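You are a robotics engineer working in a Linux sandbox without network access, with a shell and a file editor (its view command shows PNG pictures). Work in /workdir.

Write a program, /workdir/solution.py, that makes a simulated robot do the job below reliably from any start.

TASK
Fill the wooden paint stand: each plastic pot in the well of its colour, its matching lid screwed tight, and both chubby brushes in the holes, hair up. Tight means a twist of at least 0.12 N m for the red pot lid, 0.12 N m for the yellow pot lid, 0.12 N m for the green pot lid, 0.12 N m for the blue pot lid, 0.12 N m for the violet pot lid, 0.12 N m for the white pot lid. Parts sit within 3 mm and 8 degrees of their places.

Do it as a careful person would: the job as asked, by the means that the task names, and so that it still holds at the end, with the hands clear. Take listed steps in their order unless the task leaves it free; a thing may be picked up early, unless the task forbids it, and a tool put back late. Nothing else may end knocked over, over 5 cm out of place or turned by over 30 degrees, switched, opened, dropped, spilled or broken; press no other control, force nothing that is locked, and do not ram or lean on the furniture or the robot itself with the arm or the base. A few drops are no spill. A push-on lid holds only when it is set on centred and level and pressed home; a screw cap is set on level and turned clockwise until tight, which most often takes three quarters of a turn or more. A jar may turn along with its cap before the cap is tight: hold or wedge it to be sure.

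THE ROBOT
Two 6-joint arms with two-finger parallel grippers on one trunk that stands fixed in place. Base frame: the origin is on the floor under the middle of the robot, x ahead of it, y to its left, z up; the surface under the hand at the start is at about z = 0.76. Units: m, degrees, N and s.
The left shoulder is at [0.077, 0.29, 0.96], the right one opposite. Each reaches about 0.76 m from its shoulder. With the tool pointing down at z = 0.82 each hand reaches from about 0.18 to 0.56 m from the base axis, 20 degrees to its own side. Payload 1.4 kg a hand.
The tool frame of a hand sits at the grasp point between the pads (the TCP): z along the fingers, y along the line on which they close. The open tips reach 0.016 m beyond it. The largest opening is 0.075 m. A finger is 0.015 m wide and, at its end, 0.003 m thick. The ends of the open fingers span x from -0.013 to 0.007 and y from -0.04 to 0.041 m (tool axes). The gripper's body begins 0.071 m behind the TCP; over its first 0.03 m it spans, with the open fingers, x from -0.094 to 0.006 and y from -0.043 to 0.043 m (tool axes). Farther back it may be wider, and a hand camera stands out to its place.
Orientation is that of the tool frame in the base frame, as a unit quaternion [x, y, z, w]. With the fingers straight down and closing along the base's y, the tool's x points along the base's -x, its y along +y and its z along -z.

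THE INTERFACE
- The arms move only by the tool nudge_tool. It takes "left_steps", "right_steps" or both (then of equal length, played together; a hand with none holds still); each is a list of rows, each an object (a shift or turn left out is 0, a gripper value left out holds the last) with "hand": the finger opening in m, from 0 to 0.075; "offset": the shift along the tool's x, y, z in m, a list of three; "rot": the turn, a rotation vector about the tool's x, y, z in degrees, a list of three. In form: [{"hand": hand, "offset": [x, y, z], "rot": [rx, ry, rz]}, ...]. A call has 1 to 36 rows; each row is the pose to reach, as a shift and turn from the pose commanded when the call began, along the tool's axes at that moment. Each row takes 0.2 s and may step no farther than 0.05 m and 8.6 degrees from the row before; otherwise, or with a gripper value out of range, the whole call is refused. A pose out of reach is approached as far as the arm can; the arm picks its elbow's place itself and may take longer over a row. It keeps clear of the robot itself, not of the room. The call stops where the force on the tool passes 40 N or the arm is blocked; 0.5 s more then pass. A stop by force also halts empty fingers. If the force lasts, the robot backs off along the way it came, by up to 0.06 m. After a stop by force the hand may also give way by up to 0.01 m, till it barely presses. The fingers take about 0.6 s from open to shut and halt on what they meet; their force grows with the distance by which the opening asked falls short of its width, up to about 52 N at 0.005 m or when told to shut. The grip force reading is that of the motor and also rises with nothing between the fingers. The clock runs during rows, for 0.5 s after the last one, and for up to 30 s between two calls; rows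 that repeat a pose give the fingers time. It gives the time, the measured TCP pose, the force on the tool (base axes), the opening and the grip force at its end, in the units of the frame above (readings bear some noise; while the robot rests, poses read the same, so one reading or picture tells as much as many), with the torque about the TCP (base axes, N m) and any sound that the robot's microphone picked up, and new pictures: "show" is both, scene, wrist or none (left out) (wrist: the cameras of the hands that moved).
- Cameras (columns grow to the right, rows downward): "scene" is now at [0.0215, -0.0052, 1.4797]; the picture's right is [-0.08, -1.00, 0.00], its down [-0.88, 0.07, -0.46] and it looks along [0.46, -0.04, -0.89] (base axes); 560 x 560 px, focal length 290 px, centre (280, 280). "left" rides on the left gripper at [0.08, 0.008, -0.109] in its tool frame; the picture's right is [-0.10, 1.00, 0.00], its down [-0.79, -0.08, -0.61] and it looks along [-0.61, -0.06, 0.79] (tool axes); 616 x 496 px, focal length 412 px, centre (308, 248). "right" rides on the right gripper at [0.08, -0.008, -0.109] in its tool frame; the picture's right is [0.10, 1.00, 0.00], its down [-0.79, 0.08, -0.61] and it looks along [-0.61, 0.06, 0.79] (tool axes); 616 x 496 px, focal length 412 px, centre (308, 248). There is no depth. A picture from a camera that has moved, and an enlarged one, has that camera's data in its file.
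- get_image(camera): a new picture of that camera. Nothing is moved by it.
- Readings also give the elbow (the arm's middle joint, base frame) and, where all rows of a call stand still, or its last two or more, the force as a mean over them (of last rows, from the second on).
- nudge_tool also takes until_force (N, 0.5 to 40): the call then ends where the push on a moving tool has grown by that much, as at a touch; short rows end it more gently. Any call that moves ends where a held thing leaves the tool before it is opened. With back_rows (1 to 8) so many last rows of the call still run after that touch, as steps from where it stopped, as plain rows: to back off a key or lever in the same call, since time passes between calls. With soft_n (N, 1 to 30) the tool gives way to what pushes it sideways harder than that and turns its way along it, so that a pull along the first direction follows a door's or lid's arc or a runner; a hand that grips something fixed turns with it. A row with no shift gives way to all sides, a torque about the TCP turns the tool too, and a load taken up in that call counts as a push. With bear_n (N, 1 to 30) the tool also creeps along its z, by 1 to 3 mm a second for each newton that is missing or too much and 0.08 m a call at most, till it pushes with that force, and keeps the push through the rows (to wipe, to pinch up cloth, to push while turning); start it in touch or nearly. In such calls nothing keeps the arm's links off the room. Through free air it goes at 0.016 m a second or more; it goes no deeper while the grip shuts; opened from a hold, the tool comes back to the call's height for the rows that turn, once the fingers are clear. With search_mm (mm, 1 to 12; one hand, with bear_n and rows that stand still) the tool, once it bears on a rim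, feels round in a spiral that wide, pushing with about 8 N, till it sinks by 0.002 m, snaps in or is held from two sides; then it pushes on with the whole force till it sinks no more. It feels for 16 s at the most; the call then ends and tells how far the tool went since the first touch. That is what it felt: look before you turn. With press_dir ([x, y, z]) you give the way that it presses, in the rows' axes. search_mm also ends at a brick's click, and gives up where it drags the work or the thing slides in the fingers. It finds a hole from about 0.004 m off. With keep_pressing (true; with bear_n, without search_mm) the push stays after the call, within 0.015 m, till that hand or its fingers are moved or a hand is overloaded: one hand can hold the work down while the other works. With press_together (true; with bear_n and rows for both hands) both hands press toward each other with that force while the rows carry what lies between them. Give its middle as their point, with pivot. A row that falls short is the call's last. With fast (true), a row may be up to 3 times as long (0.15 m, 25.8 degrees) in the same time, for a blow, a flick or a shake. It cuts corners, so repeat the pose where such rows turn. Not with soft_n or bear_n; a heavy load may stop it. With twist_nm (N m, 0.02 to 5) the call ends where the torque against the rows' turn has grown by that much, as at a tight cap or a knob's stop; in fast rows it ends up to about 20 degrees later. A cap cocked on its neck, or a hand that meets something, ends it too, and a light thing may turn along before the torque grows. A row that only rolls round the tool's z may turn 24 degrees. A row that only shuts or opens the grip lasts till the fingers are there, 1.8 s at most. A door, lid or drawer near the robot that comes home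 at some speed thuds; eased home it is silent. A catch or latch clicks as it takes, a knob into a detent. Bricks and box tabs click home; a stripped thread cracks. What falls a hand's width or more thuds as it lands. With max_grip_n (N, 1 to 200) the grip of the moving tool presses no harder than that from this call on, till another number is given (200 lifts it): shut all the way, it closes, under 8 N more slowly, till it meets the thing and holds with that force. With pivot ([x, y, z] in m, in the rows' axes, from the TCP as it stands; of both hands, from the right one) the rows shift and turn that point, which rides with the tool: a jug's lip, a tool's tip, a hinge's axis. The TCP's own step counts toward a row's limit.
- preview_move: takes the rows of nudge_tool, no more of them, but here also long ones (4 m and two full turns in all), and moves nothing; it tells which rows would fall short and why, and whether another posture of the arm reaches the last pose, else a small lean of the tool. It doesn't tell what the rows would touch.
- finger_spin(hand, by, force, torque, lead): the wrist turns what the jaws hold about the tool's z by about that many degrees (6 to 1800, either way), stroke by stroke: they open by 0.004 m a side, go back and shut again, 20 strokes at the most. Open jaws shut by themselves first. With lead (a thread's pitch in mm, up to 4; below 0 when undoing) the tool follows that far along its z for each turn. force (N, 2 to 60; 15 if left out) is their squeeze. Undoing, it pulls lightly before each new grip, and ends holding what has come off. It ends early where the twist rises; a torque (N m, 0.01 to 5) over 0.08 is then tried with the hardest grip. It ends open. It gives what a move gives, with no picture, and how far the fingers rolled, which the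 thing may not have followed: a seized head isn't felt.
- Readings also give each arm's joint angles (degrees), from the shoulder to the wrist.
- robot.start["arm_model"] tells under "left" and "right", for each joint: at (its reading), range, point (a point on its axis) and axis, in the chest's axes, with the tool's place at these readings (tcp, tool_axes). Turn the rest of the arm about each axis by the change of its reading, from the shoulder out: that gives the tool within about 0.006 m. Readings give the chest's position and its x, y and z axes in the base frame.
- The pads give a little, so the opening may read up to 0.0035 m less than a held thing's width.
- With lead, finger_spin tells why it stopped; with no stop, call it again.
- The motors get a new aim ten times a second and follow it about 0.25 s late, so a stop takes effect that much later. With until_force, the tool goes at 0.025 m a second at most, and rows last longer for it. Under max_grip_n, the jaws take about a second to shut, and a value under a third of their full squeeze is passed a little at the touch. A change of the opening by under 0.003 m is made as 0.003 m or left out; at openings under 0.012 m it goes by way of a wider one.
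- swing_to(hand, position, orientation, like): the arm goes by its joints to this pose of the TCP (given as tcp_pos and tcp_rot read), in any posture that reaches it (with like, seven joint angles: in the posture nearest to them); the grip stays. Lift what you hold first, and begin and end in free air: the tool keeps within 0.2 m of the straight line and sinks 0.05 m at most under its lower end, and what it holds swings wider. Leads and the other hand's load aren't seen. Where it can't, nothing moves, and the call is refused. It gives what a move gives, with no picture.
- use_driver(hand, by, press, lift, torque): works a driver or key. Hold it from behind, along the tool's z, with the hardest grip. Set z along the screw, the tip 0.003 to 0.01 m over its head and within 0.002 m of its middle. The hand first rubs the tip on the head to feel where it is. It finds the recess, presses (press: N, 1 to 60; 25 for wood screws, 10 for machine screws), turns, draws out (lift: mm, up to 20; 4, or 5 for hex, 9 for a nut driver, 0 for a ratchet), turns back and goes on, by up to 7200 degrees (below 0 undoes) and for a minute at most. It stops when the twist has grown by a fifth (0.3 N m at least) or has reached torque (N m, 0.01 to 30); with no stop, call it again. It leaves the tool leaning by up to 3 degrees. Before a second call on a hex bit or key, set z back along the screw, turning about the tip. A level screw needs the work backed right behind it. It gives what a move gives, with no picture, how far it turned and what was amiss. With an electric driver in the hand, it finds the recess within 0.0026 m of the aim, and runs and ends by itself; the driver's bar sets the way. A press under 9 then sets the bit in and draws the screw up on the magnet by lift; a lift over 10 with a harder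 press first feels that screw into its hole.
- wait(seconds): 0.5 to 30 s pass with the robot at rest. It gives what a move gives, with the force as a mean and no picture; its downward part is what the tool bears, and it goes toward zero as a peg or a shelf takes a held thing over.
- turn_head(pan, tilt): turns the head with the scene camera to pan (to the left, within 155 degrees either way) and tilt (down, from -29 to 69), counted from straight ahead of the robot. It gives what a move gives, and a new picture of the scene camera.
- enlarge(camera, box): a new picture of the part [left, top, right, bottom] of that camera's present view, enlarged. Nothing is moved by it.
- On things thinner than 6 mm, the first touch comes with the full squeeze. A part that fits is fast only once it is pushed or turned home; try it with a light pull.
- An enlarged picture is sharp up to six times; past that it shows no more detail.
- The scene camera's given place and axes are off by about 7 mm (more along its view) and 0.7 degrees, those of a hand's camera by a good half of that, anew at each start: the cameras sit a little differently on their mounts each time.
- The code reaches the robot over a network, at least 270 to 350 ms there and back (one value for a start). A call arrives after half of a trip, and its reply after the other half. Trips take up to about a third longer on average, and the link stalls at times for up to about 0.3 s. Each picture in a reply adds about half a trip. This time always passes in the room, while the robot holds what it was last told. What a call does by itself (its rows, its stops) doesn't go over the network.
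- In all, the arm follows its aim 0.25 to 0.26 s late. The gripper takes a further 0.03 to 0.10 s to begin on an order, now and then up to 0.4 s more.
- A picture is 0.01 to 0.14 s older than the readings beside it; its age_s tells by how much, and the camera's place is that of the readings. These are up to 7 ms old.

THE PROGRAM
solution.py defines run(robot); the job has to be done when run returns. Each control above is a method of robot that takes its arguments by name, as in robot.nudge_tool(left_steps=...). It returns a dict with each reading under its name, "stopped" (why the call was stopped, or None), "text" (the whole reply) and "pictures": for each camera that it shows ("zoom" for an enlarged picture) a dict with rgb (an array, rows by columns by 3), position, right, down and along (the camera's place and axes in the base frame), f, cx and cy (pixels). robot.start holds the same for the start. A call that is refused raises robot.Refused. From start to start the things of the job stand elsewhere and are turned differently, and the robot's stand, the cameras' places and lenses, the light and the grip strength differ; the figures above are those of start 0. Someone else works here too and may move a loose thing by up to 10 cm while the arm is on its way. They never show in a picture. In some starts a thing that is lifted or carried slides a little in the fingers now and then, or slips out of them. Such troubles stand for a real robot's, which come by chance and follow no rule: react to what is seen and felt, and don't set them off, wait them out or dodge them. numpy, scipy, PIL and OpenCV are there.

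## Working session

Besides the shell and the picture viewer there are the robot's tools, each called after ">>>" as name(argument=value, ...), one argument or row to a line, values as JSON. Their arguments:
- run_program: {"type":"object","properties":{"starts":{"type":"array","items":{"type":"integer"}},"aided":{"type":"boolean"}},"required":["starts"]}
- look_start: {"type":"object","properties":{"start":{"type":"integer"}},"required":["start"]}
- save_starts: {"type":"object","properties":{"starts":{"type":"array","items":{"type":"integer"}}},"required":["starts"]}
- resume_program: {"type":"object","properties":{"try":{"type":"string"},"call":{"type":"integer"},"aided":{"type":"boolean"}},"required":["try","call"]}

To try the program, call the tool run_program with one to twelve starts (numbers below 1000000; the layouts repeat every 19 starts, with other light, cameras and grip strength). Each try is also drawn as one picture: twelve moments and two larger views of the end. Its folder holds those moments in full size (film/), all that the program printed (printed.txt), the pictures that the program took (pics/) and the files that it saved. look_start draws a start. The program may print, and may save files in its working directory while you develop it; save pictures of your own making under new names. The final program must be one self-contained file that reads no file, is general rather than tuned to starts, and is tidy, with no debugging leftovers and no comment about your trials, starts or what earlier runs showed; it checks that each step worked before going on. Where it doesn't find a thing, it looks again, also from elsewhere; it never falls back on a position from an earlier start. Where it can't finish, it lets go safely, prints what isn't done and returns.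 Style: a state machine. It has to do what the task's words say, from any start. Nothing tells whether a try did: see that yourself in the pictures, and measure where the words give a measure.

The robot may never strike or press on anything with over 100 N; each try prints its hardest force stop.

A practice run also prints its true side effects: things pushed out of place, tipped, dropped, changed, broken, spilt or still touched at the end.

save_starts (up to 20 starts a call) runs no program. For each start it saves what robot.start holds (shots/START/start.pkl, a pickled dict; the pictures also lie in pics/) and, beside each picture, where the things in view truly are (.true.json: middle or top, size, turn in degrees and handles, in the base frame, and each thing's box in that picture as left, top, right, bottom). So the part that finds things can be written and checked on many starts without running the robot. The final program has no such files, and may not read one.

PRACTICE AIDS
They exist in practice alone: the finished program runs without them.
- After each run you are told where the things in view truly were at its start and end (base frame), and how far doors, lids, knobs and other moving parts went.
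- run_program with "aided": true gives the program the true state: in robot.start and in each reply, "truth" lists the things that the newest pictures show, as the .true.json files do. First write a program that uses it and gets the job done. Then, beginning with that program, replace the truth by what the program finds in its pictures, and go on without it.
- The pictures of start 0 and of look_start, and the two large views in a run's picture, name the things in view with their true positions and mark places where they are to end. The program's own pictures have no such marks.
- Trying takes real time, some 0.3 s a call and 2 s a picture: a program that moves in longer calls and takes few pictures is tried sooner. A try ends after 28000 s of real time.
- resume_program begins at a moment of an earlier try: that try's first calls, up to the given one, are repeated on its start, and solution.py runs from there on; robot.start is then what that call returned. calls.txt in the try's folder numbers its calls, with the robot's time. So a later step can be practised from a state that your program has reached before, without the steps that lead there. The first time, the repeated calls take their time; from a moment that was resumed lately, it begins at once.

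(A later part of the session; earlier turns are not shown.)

>>> run_program(
  starts=[3,9,8,15,13,12,2,5,7,14,17,18],
  aided=true,
)

```text
start 3: the program ran to its end; ended at 2780 s after 1454 calls; force stops 0; side effects: none; picture: runs/048_start3/film.png
truly, at the start (base frame, m): red paint pot middle [0.49, 0.423, 0.783], turned 170.0 degrees; yellow paint pot middle [0.281, 0.308, 0.783], turned 76.0 degrees; green paint pot middle [0.303, 0.464, 0.787], turned -165.0 degrees; blue paint pot middle [0.441, 0.285, 0.787], turned 115.0 degrees; violet paint pot middle [0.395, 0.361, 0.787], turned 4.0 degrees; white paint pot middle [0.484, 0.503, 0.783], turned -86.0 degrees; chubby paintbrush middle [0.385, 0.237, 0.784], turned -90.0 degrees; chubby paintbrush middle [0.379, -0.13, 0.784], turned -87.0 degrees; red pot lid middle [0.357, -0.264, 0.774], turned -80.0 degrees; yellow pot lid middle [0.411, -0.204, 0.774], turned 110.0 degrees; green pot lid middle [0.428, -0.267, 0.774], turned -87.0 degrees; blue pot lid middle [0.288, -0.258, 0.772], turned 32.0 degrees; violet pot lid middle [0.479, -0.179, 0.772], turned 168.0 degrees; white pot lid middle [0.368, -0.325, 0.774], turned -164.0 degrees; paint pot board middle [0.385, 0.35, 0.771], turned -90.0 degrees; paint stand middle [0.415, 0.05, 0.774], turned -90.0 degrees
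truly, at the end (base frame, m): red paint pot middle [0.46, 0.137, 0.794], turned -149.0 degrees; yellow paint pot middle [0.389, 0.136, 0.794], turned -49.0 degrees; green paint pot middle [0.46, 0.071, 0.794], turned 49.0 degrees; blue paint pot middle [0.389, 0.072, 0.794], turned -93.0 degrees; violet paint pot middle [0.46, 0.006, 0.794], turned 138.0 degrees; chubby paintbrush middle [0.385, -0.05, 0.845], turned -138.0 degrees; chubby paintbrush middle [0.455, -0.05, 0.845], turned -8.0 degrees; red pot lid middle [0.46, 0.137, 0.809], turned -75.0 degrees; yellow pot lid middle [0.389, 0.136, 0.809], turned -125.0 degrees; green pot lid middle [0.46, 0.071, 0.809], turned 67.0 degrees; blue pot lid middle [0.389, 0.072, 0.809], turned 65.0 degrees; violet pot lid middle [0.46, 0.006, 0.809], turned -141.0 degrees; white pot lid middle [0.389, 0.006, 0.809], turned -18.0 degrees; paint pot board middle [0.385, 0.35, 0.771], turned -90.0 degrees
truly, parts that move: pen drawer slides from 0 (shut) to 320 (open) mm: 0 at the start, 0 to 0 on the way, 0 at the end; spare paint drawer slides from 0 (shut) to 320 (open) mm: 0 at the start, 0 to 0 on the way, 0 at the end
END #1454 t=2778 real=1710 done 8 troubles 0

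start 9: the program ran to its end; ended at 2572 s after 1333 calls; force stops 0; side effects: none; picture: runs/048_start9/film.png
truly, at the start (base frame, m): red paint pot middle [0.487, 0.305, 0.787], turned 167.0 degrees; yellow paint pot middle [0.337, 0.406, 0.783], turned 170.0 degrees; green paint pot middle [0.361, 0.191, 0.787], turned 32.0 degrees; blue paint pot middle [0.46, 0.228, 0.787], turned 84.0 degrees; violet paint pot middle [0.355, 0.291, 0.787], turned 167.0 degrees; white paint pot middle [0.481, 0.393, 0.787], turned -98.0 degrees; chubby paintbrush middle [0.435, 0.147, 0.784], turned -85.0 degrees; chubby paintbrush middle [0.459, -0.266, 0.784], turned -97.0 degrees; red pot lid middle [0.339, -0.429, 0.771], turned 95.0 degrees; yellow pot lid middle [0.483, -0.391, 0.774], turned 11.0 degrees; green pot lid middle [0.537, -0.425, 0.772], turned 83.0 degrees; blue pot lid middle [0.429, -0.337, 0.774], turned -11.0 degrees; violet pot lid middle [0.351, -0.339, 0.771], turned 96.0 degrees; white pot lid middle [0.53, -0.494, 0.771], turned -39.0 degrees; lid board middle [0.445, -0.376, 0.771], turned -97.0 degrees; paint pot board middle [0.425, 0.26, 0.771], turned -85.0 degrees
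truly, at the end (base frame, m): chubby paintbrush middle [0.435, -0.15, 0.845], turned -87.0 degrees; chubby paintbrush middle [0.505, -0.15, 0.845], turned -41.0 degrees; red pot lid middle [0.51, 0.038, 0.809], turned -97.0 degrees; yellow pot lid middle [0.44, 0.037, 0.809], turned 80.0 degrees; green pot lid middle [0.51, -0.028, 0.809], turned -80.0 degrees; blue pot lid middle [0.439, -0.027, 0.809], turned -120.0 degrees; violet pot lid middle [0.509, -0.093, 0.809], turned -8.0 degrees; white pot lid middle [0.439, -0.092, 0.809], turned -104.0 degrees; lid board middle [0.445, -0.375, 0.771], turned -97.0 degrees
truly, parts that move: spare paint drawer slides from 0 (shut) to 320 (open) mm: 0 at the start, 0 to 0 on the way, 0 at the end; pen drawer slides from 0 (shut) to 320 (open) mm: 0 at the start, 0 to 0 on the way, 0 at the end
END #1333 t=2570 real=1595 done 8 troubles 0

start 8: the program ran to its end; ended at 2671 s after 1297 calls; force stops 0; side effects: none; picture: runs/048_start8/film.png
truly, at the start (base frame, m): yellow paint pot middle [0.448, 0.28, 0.787], turned 71.0 degrees; green paint pot middle [0.383, 0.314, 0.787], turned 67.0 degrees; blue paint pot middle [0.296, 0.208, 0.783], turned 78.0 degrees; violet paint pot middle [0.321, 0.339, 0.787], turned -113.0 degrees; white paint pot middle [0.476, 0.388, 0.787], turned 38.0 degrees; chubby paintbrush middle [0.404, 0.134, 0.784], turned -87.0 degrees; chubby paintbrush middle [0.371, -0.247, 0.784], turned -81.0 degrees; red pot lid middle [0.313, -0.317, 0.774], turned -54.0 degrees; yellow pot lid middle [0.47, -0.452, 0.774], turned 36.0 degrees; green pot lid middle [0.472, -0.274, 0.772], turned -76.0 degrees; blue pot lid middle [0.449, -0.364, 0.774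], turned -84.0 degrees; violet pot lid middle [0.375, -0.397, 0.774], turned -11.0 degrees; white pot lid middle [0.311, -0.489, 0.772], turned -97.0 degrees; paint stand middle [0.415, -0.05, 0.774], turned -90.0 degrees; lid board middle [0.388, -0.357, 0.771], turned -81.0 degrees; paint pot board middle [0.397, 0.247, 0.771], turned -87.0 degrees
truly, at the end (base frame, m): red paint pot middle [0.46, 0.036, 0.794], turned -12.0 degrees; yellow paint pot middle [0.39, 0.037, 0.794], turned -64.0 degrees; green paint pot middle [0.461, -0.028, 0.794], turned -82.0 degrees; violet paint pot middle [0.459, -0.093, 0.794], turned -43.0 degrees; white paint pot middle [0.283, -0.04, 0.791], turned 49.0 degrees; chubby paintbrush middle [0.385, -0.15, 0.845], turned -126.0 degrees; chubby paintbrush middle [0.455, -0.15, 0.845], turned -26.0 degrees; red pot lid middle [0.46, 0.036, 0.809], turned -115.0 degrees; yellow pot lid middle [0.39, 0.037, 0.809], turned -161.0 degrees; green pot lid middle [0.461, -0.028, 0.809], turned 92.0 degrees; blue pot lid middle [0.388, -0.028, 0.809], turned -63.0 degrees; violet pot lid middle [0.459, -0.093, 0.809], turned -1.0 degrees; white pot lid middle [0.278, -0.03, 0.766], turned -5.0 degrees; lid board middle [0.387, -0.354, 0.771], turned -82.0 degrees; paint pot board middle [0.397, 0.247, 0.771], turned -87.0 degrees
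truly, parts that move: spare paint drawer slides from 0 (shut) to 320 (open) mm: 0 at the start, 0 to 0 on the way, 0 at the end; pen drawer slides from 0 (shut) to 320 (open) mm: 0 at the start, 0 to 0 on the way, 0 at the end
trouble: no hand can get at the white lid
trouble: the white lid is not seen where it should be
trouble: no hand can get at the white lid
trouble: no hand can get at the white lid
trouble: the left hand, 0 mm open, does not hold the white lid
END #1297 t=2669 real=1696 done 7 troubles 9

start 15: the program ran to its end; ended at 2710 s after 1428 calls; force stops 0; side effects: none; picture: runs/048_start15/film.png
truly, at the start (base frame, m): red paint pot middle [0.506, 0.349, 0.778], turned -94.0 degrees; yellow paint pot middle [0.309, 0.389, 0.787], turned -21.0 degrees; green paint pot middle [0.3, 0.192, 0.787], turned 53.0 degrees; blue paint pot middle [0.318, 0.266, 0.787], turned -29.0 degrees; violet paint pot middle [0.393, 0.286, 0.787], turned 160.0 degrees; white paint pot middle [0.41, 0.402, 0.784], turned -133.0 degrees; chubby paintbrush middle [0.385, 0.137, 0.784], turned -90.0 degrees; chubby paintbrush middle [0.39, -0.229, 0.784], turned -87.0 degrees; red pot lid middle [0.358, -0.314, 0.774], turned 9.0 degrees; yellow pot lid middle [0.472, -0.444, 0.774], turned 174.0 degrees; green pot lid middle [0.471, -0.379, 0.774], turned 106.0 degrees; blue pot lid middle [0.315, -0.384, 0.774], turned 156.0 degrees; violet pot lid middle [0.297, -0.284, 0.772], turned 109.0 degrees; white pot lid middle [0.363, -0.466, 0.774], turned 86.0 degrees; paint stand middle [0.415, -0.05, 0.774], turned -90.0 degrees; paint pot board middle [0.385, 0.25, 0.771], turned -90.0 degrees
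truly, at the end (base frame, m): chubby paintbrush middle [0.385, -0.15, 0.845], turned -118.0 degrees; chubby paintbrush middle [0.456, -0.15, 0.845], turned -17.0 degrees; red pot lid middle [0.46, 0.038, 0.809], turned -121.0 degrees; yellow pot lid middle [0.39, 0.037, 0.809], turned 53.0 degrees; green pot lid middle [0.461, -0.028, 0.809], turned 2.0 degrees; blue pot lid middle [0.389, -0.027, 0.809], turned -130.0 degrees; violet pot lid middle [0.46, -0.094, 0.809], turned -137.0 degrees; white pot lid middle [0.389, -0.093, 0.809], turned 125.0 degrees; lid board middle [0.395, -0.341, 0.771], turned -88.0 degrees
truly, parts that move: spare paint drawer slides from 0 (shut) to 320 (open) mm: 0 at the start, 0 to 0 on the way, 0 at the end
trouble: the green lid is not seen where it should be
END #1428 t=2708 real=1667 done 8 troubles 1

start 13: the program ran to its end; ended at 3051 s after 1683 calls; force stops 0; side effects: none; picture: runs/048_start13/film.png
truly, at the start (base frame, m): red paint pot middle [0.496, 0.281, 0.787], turned 68.0 degrees; yellow paint pot middle [0.379, 0.307, 0.787], turned -141.0 degrees; green paint pot middle [0.455, 0.149, 0.787], turned 150.0 degrees; blue paint pot middle [0.517, 0.15, 0.787], turned 52.0 degrees; violet paint pot middle [0.376, 0.233, 0.787], turned -103.0 degrees; white paint pot middle [0.373, 0.177, 0.787], turned 104.0 degrees; chubby paintbrush middle [0.443, 0.096, 0.784], turned -90.0 degrees; chubby paintbrush middle [0.425, -0.282, 0.784], turned -87.0 degrees; red pot lid middle [0.363, -0.346, 0.774], turned 172.0 degrees; yellow pot lid middle [0.452, -0.512, 0.774], turned 118.0 degrees; green pot lid middle [0.336, -0.486, 0.771], turned 145.0 degrees; blue pot lid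 middle [0.472, -0.426, 0.774], turned -7.0 degrees; white pot lid middle [0.413, -0.443, 0.774], turned 82.0 degrees; paint stand middle [0.465, -0.1, 0.774], turned -90.0 degrees; lid board middle [0.432, -0.393, 0.771], turned -87.0 degrees; paint pot board middle [0.443, 0.209, 0.771], turned -90.0 degrees
truly, at the end (base frame, m): chubby paintbrush middle [0.435, -0.2, 0.845], turned -104.0 degrees; chubby paintbrush middle [0.505, -0.2, 0.845], turned -27.0 degrees; red pot lid middle [0.51, -0.012, 0.809], turned 50.0 degrees; yellow pot lid middle [0.439, -0.012, 0.809], turned 14.0 degrees; green pot lid middle [0.511, -0.078, 0.809], turned -12.0 degrees; blue pot lid middle [0.439, -0.078, 0.809], turned 155.0 degrees; violet pot lid middle [0.51, -0.143, 0.809], turned -14.0 degrees; white pot lid middle [0.439, -0.143, 0.809], turned 34.0 degrees; lid board middle [0.432, -0.392, 0.771], turned -86.0 degrees
truly, parts that move: spare paint drawer slides from 0 (shut) to 320 (open) mm: 0 at the start, 0 to 0 on the way, 0 at the end; pen drawer slides from 0 (shut) to 320 (open) mm: 0 at the start, 0 to 0 on the way, 0 at the end
trouble: the green pot is not seen where it should be
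END #1683 t=3048 real=1930 done 8 troubles 1

start 12: the program ran to its end; ended at 3007 s after 1610 calls; force stops 0; side effects: none; picture: runs/048_start12/film.png
truly, at the start (base frame, m): red paint pot middle [0.361, 0.485, 0.787], turned -75.0 degrees; yellow paint pot middle [0.346, 0.311, 0.787], turned -25.0 degrees; green paint pot middle [0.411, 0.292, 0.787], turned 95.0 degrees; violet paint pot middle [0.33, 0.406, 0.783], turned -19.0 degrees; white paint pot middle [0.51, 0.424, 0.787], turned 50.0 degrees; chubby paintbrush middle [0.435, 0.237, 0.784], turned -90.0 degrees; chubby paintbrush middle [0.428, -0.137, 0.784], turned -91.0 degrees; red pot lid middle [0.527, -0.186, 0.771], turned -14.0 degrees; yellow pot lid middle [0.333, -0.234, 0.773], turned 61.0 degrees; green pot lid middle [0.453, -0.32, 0.774], turned -135.0 degrees; blue pot lid middle [0.37, -0.392, 0.772], turned -170.0 degrees; violet pot lid middle [0.426, -0.202, 0.774], turned 149.0 degrees; white pot lid middle [0.357, -0.328, 0.774], turned 85.0 degrees; lid board middle [0.426, -0.248, 0.771], turned -91.0 degrees; paint stand middle [0.465, 0.05, 0.774], turned -90.0 degrees; paint pot board middle [0.435, 0.35, 0.771], turned -90.0 degrees
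truly, at the end (base frame, m): green paint pot middle [0.51, 0.072, 0.794], turned -160.0 degrees; blue paint pot middle [0.439, 0.072, 0.794], turned -139.0 degrees; violet paint pot middle [0.511, 0.007, 0.794], turned 142.0 degrees; chubby paintbrush middle [0.435, -0.05, 0.845], turned -134.0 degrees; chubby paintbrush middle [0.505, -0.05, 0.845], turned -32.0 degrees; red pot lid middle [0.51, 0.137, 0.809], turned 134.0 degrees; yellow pot lid middle [0.439, 0.136, 0.809], turned -24.0 degrees; green pot lid middle [0.51, 0.072, 0.809], turned -124.0 degrees; blue pot lid middle [0.439, 0.072, 0.809], turned 55.0 degrees; violet pot lid middle [0.511, 0.007, 0.809], turned -156.0 degrees; white pot lid middle [0.439, 0.007, 0.809], turned 17.0 degrees; paint pot board middle [0.435, 0.35, 0.771], turned -90.0 degrees
truly, parts that move: spare paint drawer slides from 0 (shut) to 320 (open) mm: 0 at the start, 0 to 0 on the way, 0 at the end; pen drawer slides from 0 (shut) to 320 (open) mm: 0 at the start, 0 to 0 on the way, 0 at the end
trouble: the right hand, 0 mm open, does not hold the red lid
END #1610 t=3005 real=1893 done 8 troubles 1

start 2: the program ran to its end; ended at 2678 s after 1375 calls; force stops 0; side effects: none; picture: runs/048_start2/film.png
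truly, at the start (base frame, m): red paint pot middle [0.461, 0.356, 0.787], turned 59.0 degrees; yellow paint pot middle [0.359, 0.438, 0.787], turned 10.0 degrees; green paint pot middle [0.318, 0.256, 0.787], turned -175.0 degrees; blue paint pot middle [0.476, 0.289, 0.787], turned 36.0 degrees; violet paint pot middle [0.345, 0.381, 0.787], turned -25.0 degrees; white paint pot middle [0.473, 0.43, 0.787], turned -160.0 degrees; chubby paintbrush middle [0.397, 0.192, 0.784], turned -94.0 degrees; chubby paintbrush middle [0.407, -0.176, 0.784], turned -93.0 degrees; red pot lid middle [0.318, -0.223, 0.774], turned 175.0 degrees; yellow pot lid middle [0.475, -0.428, 0.772], turned 179.0 degrees; green pot lid middle [0.405, -0.241, 0.774], turned -7.0 degrees; blue pot lid middle [0.432, -0.318, 0.774], turned 113.0 degrees; violet pot lid middle [0.464, -0.257, 0.774], turned 92.0 degrees; white pot lid middle [0.34, -0.403, 0.774], turned 37.0 degrees; paint stand middle [0.415, 0.0, 0.774], turned -90.0 degrees; paint pot board middle [0.405, 0.305, 0.771], turned -94.0 degrees
truly, at the end (base frame, m): chubby paintbrush middle [0.385, -0.1, 0.845], turned -89.0 degrees; chubby paintbrush middle [0.455, -0.1, 0.845], turned -63.0 degrees; red pot lid middle [0.461, 0.086, 0.809], turned 86.0 degrees; yellow pot lid middle [0.39, 0.086, 0.809], turned -125.0 degrees; green pot lid middle [0.46, 0.021, 0.809], turned 175.0 degrees; blue pot lid middle [0.389, 0.022, 0.809], turned -167.0 degrees; violet pot lid middle [0.461, -0.043, 0.809], turned 6.0 degrees; white pot lid middle [0.389, -0.042, 0.809], turned 13.0 degrees
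trouble: the yellow lid is not seen where it should be
END #1375 t=2676 real=1637 done 8 troubles 1

start 5: the program ran to its end; ended at 3031 s after 1701 calls; force stops 0; side effects: none; picture: runs/048_start5/film.png
truly, at the start (base frame, m): red paint pot middle [0.235, 0.271, 0.783], turned 1.0 degrees; yellow paint pot middle [0.241, 0.205, 0.783], turned -2.0 degrees; green paint pot middle [0.383, 0.16, 0.787], turned 30.0 degrees; blue paint pot middle [0.259, 0.337, 0.787], turned 16.0 degrees; violet paint pot middle [0.322, 0.28, 0.787], turned -18.0 degrees; white paint pot middle [0.441, 0.341, 0.783], turned -172.0 degrees; chubby paintbrush middle [0.35, 0.105, 0.784], turned -87.0 degrees; chubby paintbrush middle [0.298, -0.289, 0.784], turned -84.0 degrees; red pot lid middle [0.235, -0.38, 0.774], turned -11.0 degrees; yellow pot lid middle [0.34, -0.527, 0.774], turned 129.0 degrees; green pot lid middle [0.375, -0.409, 0.774], turned 1.0 degrees; blue pot lid middle [0.271, -0.431, 0.774], turned -84.0 degrees; violet pot lid middle [0.299, -0.349, 0.774], turned -75.0 degrees; white pot lid middle [0.235, -0.491, 0.774], turned -89.0 degrees; paint stand middle [0.365, -0.1, 0.774], turned -90.0 degrees; paint pot board middle [0.344, 0.218, 0.771], turned -87.0 degrees
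truly, at the end (base frame, m): blue paint pot middle [0.34, -0.078, 0.794], turned -124.0 degrees; violet paint pot middle [0.41, -0.144, 0.794], turned 0.0 degrees; chubby paintbrush middle [0.405, -0.2, 0.845], turned -119.0 degrees; chubby paintbrush middle [0.335, -0.2, 0.845], turned -10.0 degrees; red pot lid middle [0.41, -0.014, 0.809], turned -89.0 degrees; yellow pot lid middle [0.34, -0.014, 0.809], turned 133.0 degrees; green pot lid middle [0.41, -0.079, 0.809], turned -57.0 degrees; blue pot lid middle [0.34, -0.078, 0.809], turned 167.0 degrees; violet pot lid middle [0.41, -0.144, 0.809], turned -178.0 degrees; white pot lid middle [0.339, -0.144, 0.809], turned -49.0 degrees; lid board middle [0.31, -0.4, 0.771], turned -84.0 degrees; postcard-size canvas board middle [0.515, 0.525, 0.762], turned -95.0 degrees
END #1701 t=3029 real=1932 done 8 troubles 0

start 7: the program ran to its end; ended at 2895 s after 1614 calls; force stops 0; side effects: none; picture: runs/048_start7/film.png
truly, at the start (base frame, m): red paint pot middle [0.396, 0.214, 0.787], turned -42.0 degrees; yellow paint pot middle [0.273, 0.276, 0.779], turned 129.0 degrees; green paint pot middle [0.33, 0.214, 0.787], turned 12.0 degrees; blue paint pot middle [0.369, 0.4, 0.783], turned -24.0 degrees; violet paint pot middle [0.299, 0.352, 0.783], turned 40.0 degrees; white paint pot middle [0.367, 0.338, 0.787], turned -8.0 degrees; chubby paintbrush middle [0.413, 0.134, 0.784], turned -88.0 degrees; chubby paintbrush middle [0.385, -0.239, 0.784], turned -90.0 degrees; red pot lid middle [0.286, -0.386, 0.771], turned -121.0 degrees; yellow pot lid middle [0.407, -0.495, 0.773], turned -21.0 degrees; blue pot lid middle [0.36, -0.311, 0.774], turned -150.0 degrees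; violet pot lid middle [0.427, -0.304, 0.774], turned -90.0 degrees; white pot lid middle [0.287, -0.47, 0.772], turned 52.0 degrees; paint stand middle [0.415, -0.05, 0.774], turned -90.0 degrees; paint pot board middle [0.409, 0.247, 0.771], turned -88.0 degrees; lid board middle [0.385, -0.35, 0.771], turned -90.0 degrees
truly, at the end (base frame, m): red paint pot middle [0.46, 0.037, 0.794], turned -162.0 degrees; violet paint pot middle [0.46, -0.094, 0.794], turned -27.0 degrees; chubby paintbrush middle [0.385, -0.15, 0.845], turned -128.0 degrees; chubby paintbrush middle [0.455, -0.15, 0.845], turned -8.0 degrees; red pot lid middle [0.46, 0.037, 0.809], turned 68.0 degrees; yellow pot lid middle [0.389, 0.036, 0.809], turned -175.0 degrees; green pot lid middle [0.46, -0.027, 0.809], turned -178.0 degrees; blue pot lid middle [0.389, -0.028, 0.809], turned -1.0 degrees; violet pot lid middle [0.46, -0.094, 0.809], turned 130.0 degrees; white pot lid middle [0.389, -0.093, 0.809], turned -129.0 degrees; lid board middle [0.385, -0.35, 0.771], turned -90.0 degrees
truly, parts that move: spare paint drawer slides from 0 (shut) to 320 (open) mm: 0 at the start, 0 to 0 on the way, 0 at the end; pen drawer slides from 0 (shut) to 320 (open) mm: 0 at the start, 0 to 0 on the way, 0 at the end
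trouble: the hands cannot meet at the white jar
END #1614 t=2893 real=1801 done 8 troubles 1

start 14: the program ran to its end; ended at 2834 s after 1485 calls; force stops 0; side effects: none; picture: runs/048_start14/film.png
truly, at the start (base frame, m): red paint pot middle [0.392, 0.192, 0.787], turned -98.0 degrees; yellow paint pot middle [0.339, 0.375, 0.787], turned -11.0 degrees; green paint pot middle [0.336, 0.212, 0.787], turned -107.0 degrees; blue paint pot middle [0.449, 0.188, 0.787], turned -152.0 degrees; violet paint pot middle [0.311, 0.297, 0.787], turned -25.0 degrees; white paint pot middle [0.473, 0.354, 0.787], turned -159.0 degrees; chubby paintbrush middle [0.366, 0.139, 0.784], turned -100.0 degrees; chubby paintbrush middle [0.379, -0.238, 0.784], turned -86.0 degrees; red pot lid middle [0.341, -0.305, 0.774], turned -86.0 degrees; yellow pot lid middle [0.409, -0.439, 0.774], turned -173.0 degrees; green pot lid middle [0.461, -0.299, 0.774], turned 102.0 degrees; blue pot lid middle [0.346, -0.379, 0.774], turned -86.0 degrees; violet pot lid middle [0.479, -0.483, 0.771], turned 134.0 degrees; white pot lid middle [0.326, -0.484, 0.774], turned 37.0 degrees; paint stand middle [0.415, -0.05, 0.774], turned -90.0 degrees; lid board middle [0.386, -0.349, 0.771], turned -86.0 degrees
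truly, at the end (base frame, m): chubby paintbrush middle [0.385, -0.15, 0.845], turned -116.0 degrees; chubby paintbrush middle [0.455, -0.15, 0.845], turned -18.0 degrees; red pot lid middle [0.46, 0.037, 0.809], turned -25.0 degrees; yellow pot lid middle [0.389, 0.037, 0.809], turned 40.0 degrees; green pot lid middle [0.46, -0.029, 0.809], turned -66.0 degrees; blue pot lid middle [0.39, -0.028, 0.809], turned 117.0 degrees; violet pot lid middle [0.46, -0.092, 0.809], turned -128.0 degrees; white pot lid middle [0.389, -0.093, 0.809], turned -142.0 degrees; lid board middle [0.385, -0.348, 0.771], turned -87.0 degrees
truly, parts that move: spare paint drawer slides from 0 (shut) to 320 (open) mm: 0 at the start, 0 to 0 on the way, 0 at the end
trouble: the white lid has not taken hold
END #1485 t=2832 real=1746 done 8 troubles 1

start 17: the program ran to its end; ended at 3252 s after 1932 calls; force stops 0; side effects: none; picture: runs/048_start17/film.png
truly, at the start (base frame, m): red paint pot middle [0.45, 0.269, 0.787], turned -104.0 degrees; yellow paint pot middle [0.35, 0.405, 0.787], turned -43.0 degrees; green paint pot middle [0.356, 0.266, 0.787], turned -86.0 degrees; blue paint pot middle [0.433, 0.447, 0.787], turned -113.0 degrees; violet paint pot middle [0.281, 0.315, 0.783], turned -23.0 degrees; white paint pot middle [0.35, 0.341, 0.787], turned 49.0 degrees; chubby paintbrush middle [0.41, 0.209, 0.784], turned -79.0 degrees; chubby paintbrush middle [0.384, -0.192, 0.784], turned -90.0 degrees; red pot lid middle [0.342, -0.257, 0.774], turned -90.0 degrees; yellow pot lid middle [0.297, -0.437, 0.771], turned -157.0 degrees; green pot lid middle [0.482, -0.27, 0.772], turned 60.0 degrees; blue pot lid middle [0.342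, -0.331, 0.774], turned -90.0 degrees; violet pot lid middle [0.404, -0.243, 0.774], turned -137.0 degrees; white pot lid middle [0.41, -0.328, 0.774], turned 31.0 degrees; paint stand middle [0.415, 0.0, 0.774], turned -90.0 degrees; paint pot board middle [0.388, 0.32, 0.771], turned -79.0 degrees
truly, at the end (base frame, m): red paint pot middle [0.461, 0.087, 0.794], turned -112.0 degrees; yellow paint pot middle [0.389, 0.087, 0.794], turned 102.0 degrees; chubby paintbrush middle [0.385, -0.1, 0.845], turned -139.0 degrees; chubby paintbrush middle [0.456, -0.1, 0.845], turned -8.0 degrees; red pot lid middle [0.461, 0.087, 0.809], turned 151.0 degrees; yellow pot lid middle [0.389, 0.087, 0.809], turned -31.0 degrees; green pot lid middle [0.459, 0.022, 0.809], turned 134.0 degrees; blue pot lid middle [0.389, 0.021, 0.809], turned 122.0 degrees; violet pot lid middle [0.46, -0.042, 0.809], turned -19.0 degrees; white pot lid middle [0.389, -0.042, 0.809], turned 73.0 degrees; paint pot board middle [0.388, 0.32, 0.771], turned -79.0 degrees; lid board middle [0.384, -0.305, 0.771], turned -90.0 degrees
truly, parts that move: spare paint drawer slides from 0 (shut) to 320 (open) mm: 0 at the start, 0 to 0 on the way, 0 at the end; pen drawer slides from 0 (shut) to 320 (open) mm: 0 at the start, 0 to 0 on the way, 0 at the end
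trouble: the violet lid does not go onto its pot
trouble: the left arm stopped in row 6 (left hand): the held thing left the tool; the commanded pose is now th
END #1932 t=3250 real=2162 done 8 troubles 2

start 18: the program ran to its end; ended at 2846 s after 1397 calls; force stops 0; side effects: none; picture: runs/048_start18/film.png
truly, at the start (base frame, m): red paint pot middle [0.587, 0.187, 0.779], turned 91.0 degrees; yellow paint pot middle [0.421, 0.398, 0.784], turned -72.0 degrees; green paint pot middle [0.436, 0.225, 0.787], turned -67.0 degrees; blue paint pot middle [0.557, 0.27, 0.787], turned -127.0 degrees; violet paint pot middle [0.426, 0.316, 0.787], turned 91.0 degrees; white paint pot middle [0.531, 0.396, 0.783], turned -68.0 degrees; chubby paintbrush middle [0.462, 0.131, 0.784], turned -92.0 degrees; chubby paintbrush middle [0.46, -0.225, 0.784], turned -92.0 degrees; red pot lid middle [0.479, -0.359, 0.774], turned -145.0 degrees; yellow pot lid middle [0.472, -0.435, 0.774], turned -37.0 degrees; green pot lid middle [0.554, -0.435, 0.771], turned -117.0 degrees; blue pot lid middle [0.553, -0.343, 0.772], turned -14.0 degrees; violet pot lid middle [0.386, -0.419, 0.774], turned 160.0 degrees; white pot lid middle [0.392, -0.481, 0.772], turned 169.0 degrees; paint stand middle [0.515, -0.05, 0.774], turned -90.0 degrees; paint pot board middle [0.467, 0.244, 0.771], turned -92.0 degrees
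truly, at the end (base frame, m): chubby paintbrush middle [0.485, -0.15, 0.845], turned -86.0 degrees; chubby paintbrush middle [0.555, -0.151, 0.845], turned -30.0 degrees; red pot lid middle [0.56, 0.038, 0.809], turned 152.0 degrees; yellow pot lid middle [0.488, 0.036, 0.809], turned 112.0 degrees; green pot lid middle [0.56, -0.028, 0.809], turned -177.0 degrees; blue pot lid middle [0.489, -0.028, 0.809], turned -32.0 degrees; violet pot lid middle [0.56, -0.093, 0.809], turned 107.0 degrees; white pot lid middle [0.489, -0.093, 0.809], turned -90.0 degrees
truly, parts that move: spare paint drawer slides from 0 (shut) to 320 (open) mm: 0 at the start, 0 to 0 on the way, 0 at the end; pen drawer slides from 0 (shut) to 320 (open) mm: 0 at the start, 0 to 0 on the way, 0 at the end
END #1397 t=2844 real=1716 done 8 troubles 0
```

```bash
cd /workdir; ls; mkdir -p old/v7; cp geo.py plan.py hand.py see.py job.py dbg.py old/v7/; wc -l geo.py plan.py hand.py see.py job.py dbg.py; ls runs | tail -15
```

```text
a.txt
b.txt
build.sh
cal.pkl
dbg.py
ds.py
dv.py
e1.py
e2.py
e3.py
e4.py
e5.py
e6.py
e7.py
ed.py
exp.py
geo.py
hand.py
job.py
kin.py
lib.py
m1.py
m2.py
m3.py
m4.py
m5.py
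m6.py
mk.sh
o23.pkl
off.py
old
pics
plan.py
refs.pkl
runs
rv.py
see.py
sheet.py
shots
solution.py
start0
t1.py
t10.py
t11.py
t12.py
t13.py
t14.py
t15.py
t16.py
t17.py
t18.py
t19.py
t2.py
t20.py
t21.py
t22.py
t23.py
t24.py
t25.py
t26.py
t27.py
t28.py
t29.py
t3.py
t30.py
t31.py
t32.py
t33.py
t34.py
t4.py
t5.py
t6.py
t7.py
t8.py
t9.py
v
vis.py
x1.py
x2.py
x3.py
x4.py
x5.py
x6.py
x7.py
   203 geo.py
   151 plan.py
   193 hand.py
   505 see.py
   778 job.py
   135 dbg.py
  1965 total
045_start1
046_start1
047_start1
048_start12
048_start13
048_start14
048_start15
048_start17
048_start18
048_start2
048_start3
048_start5
048_start7
048_start8
048_start9
```

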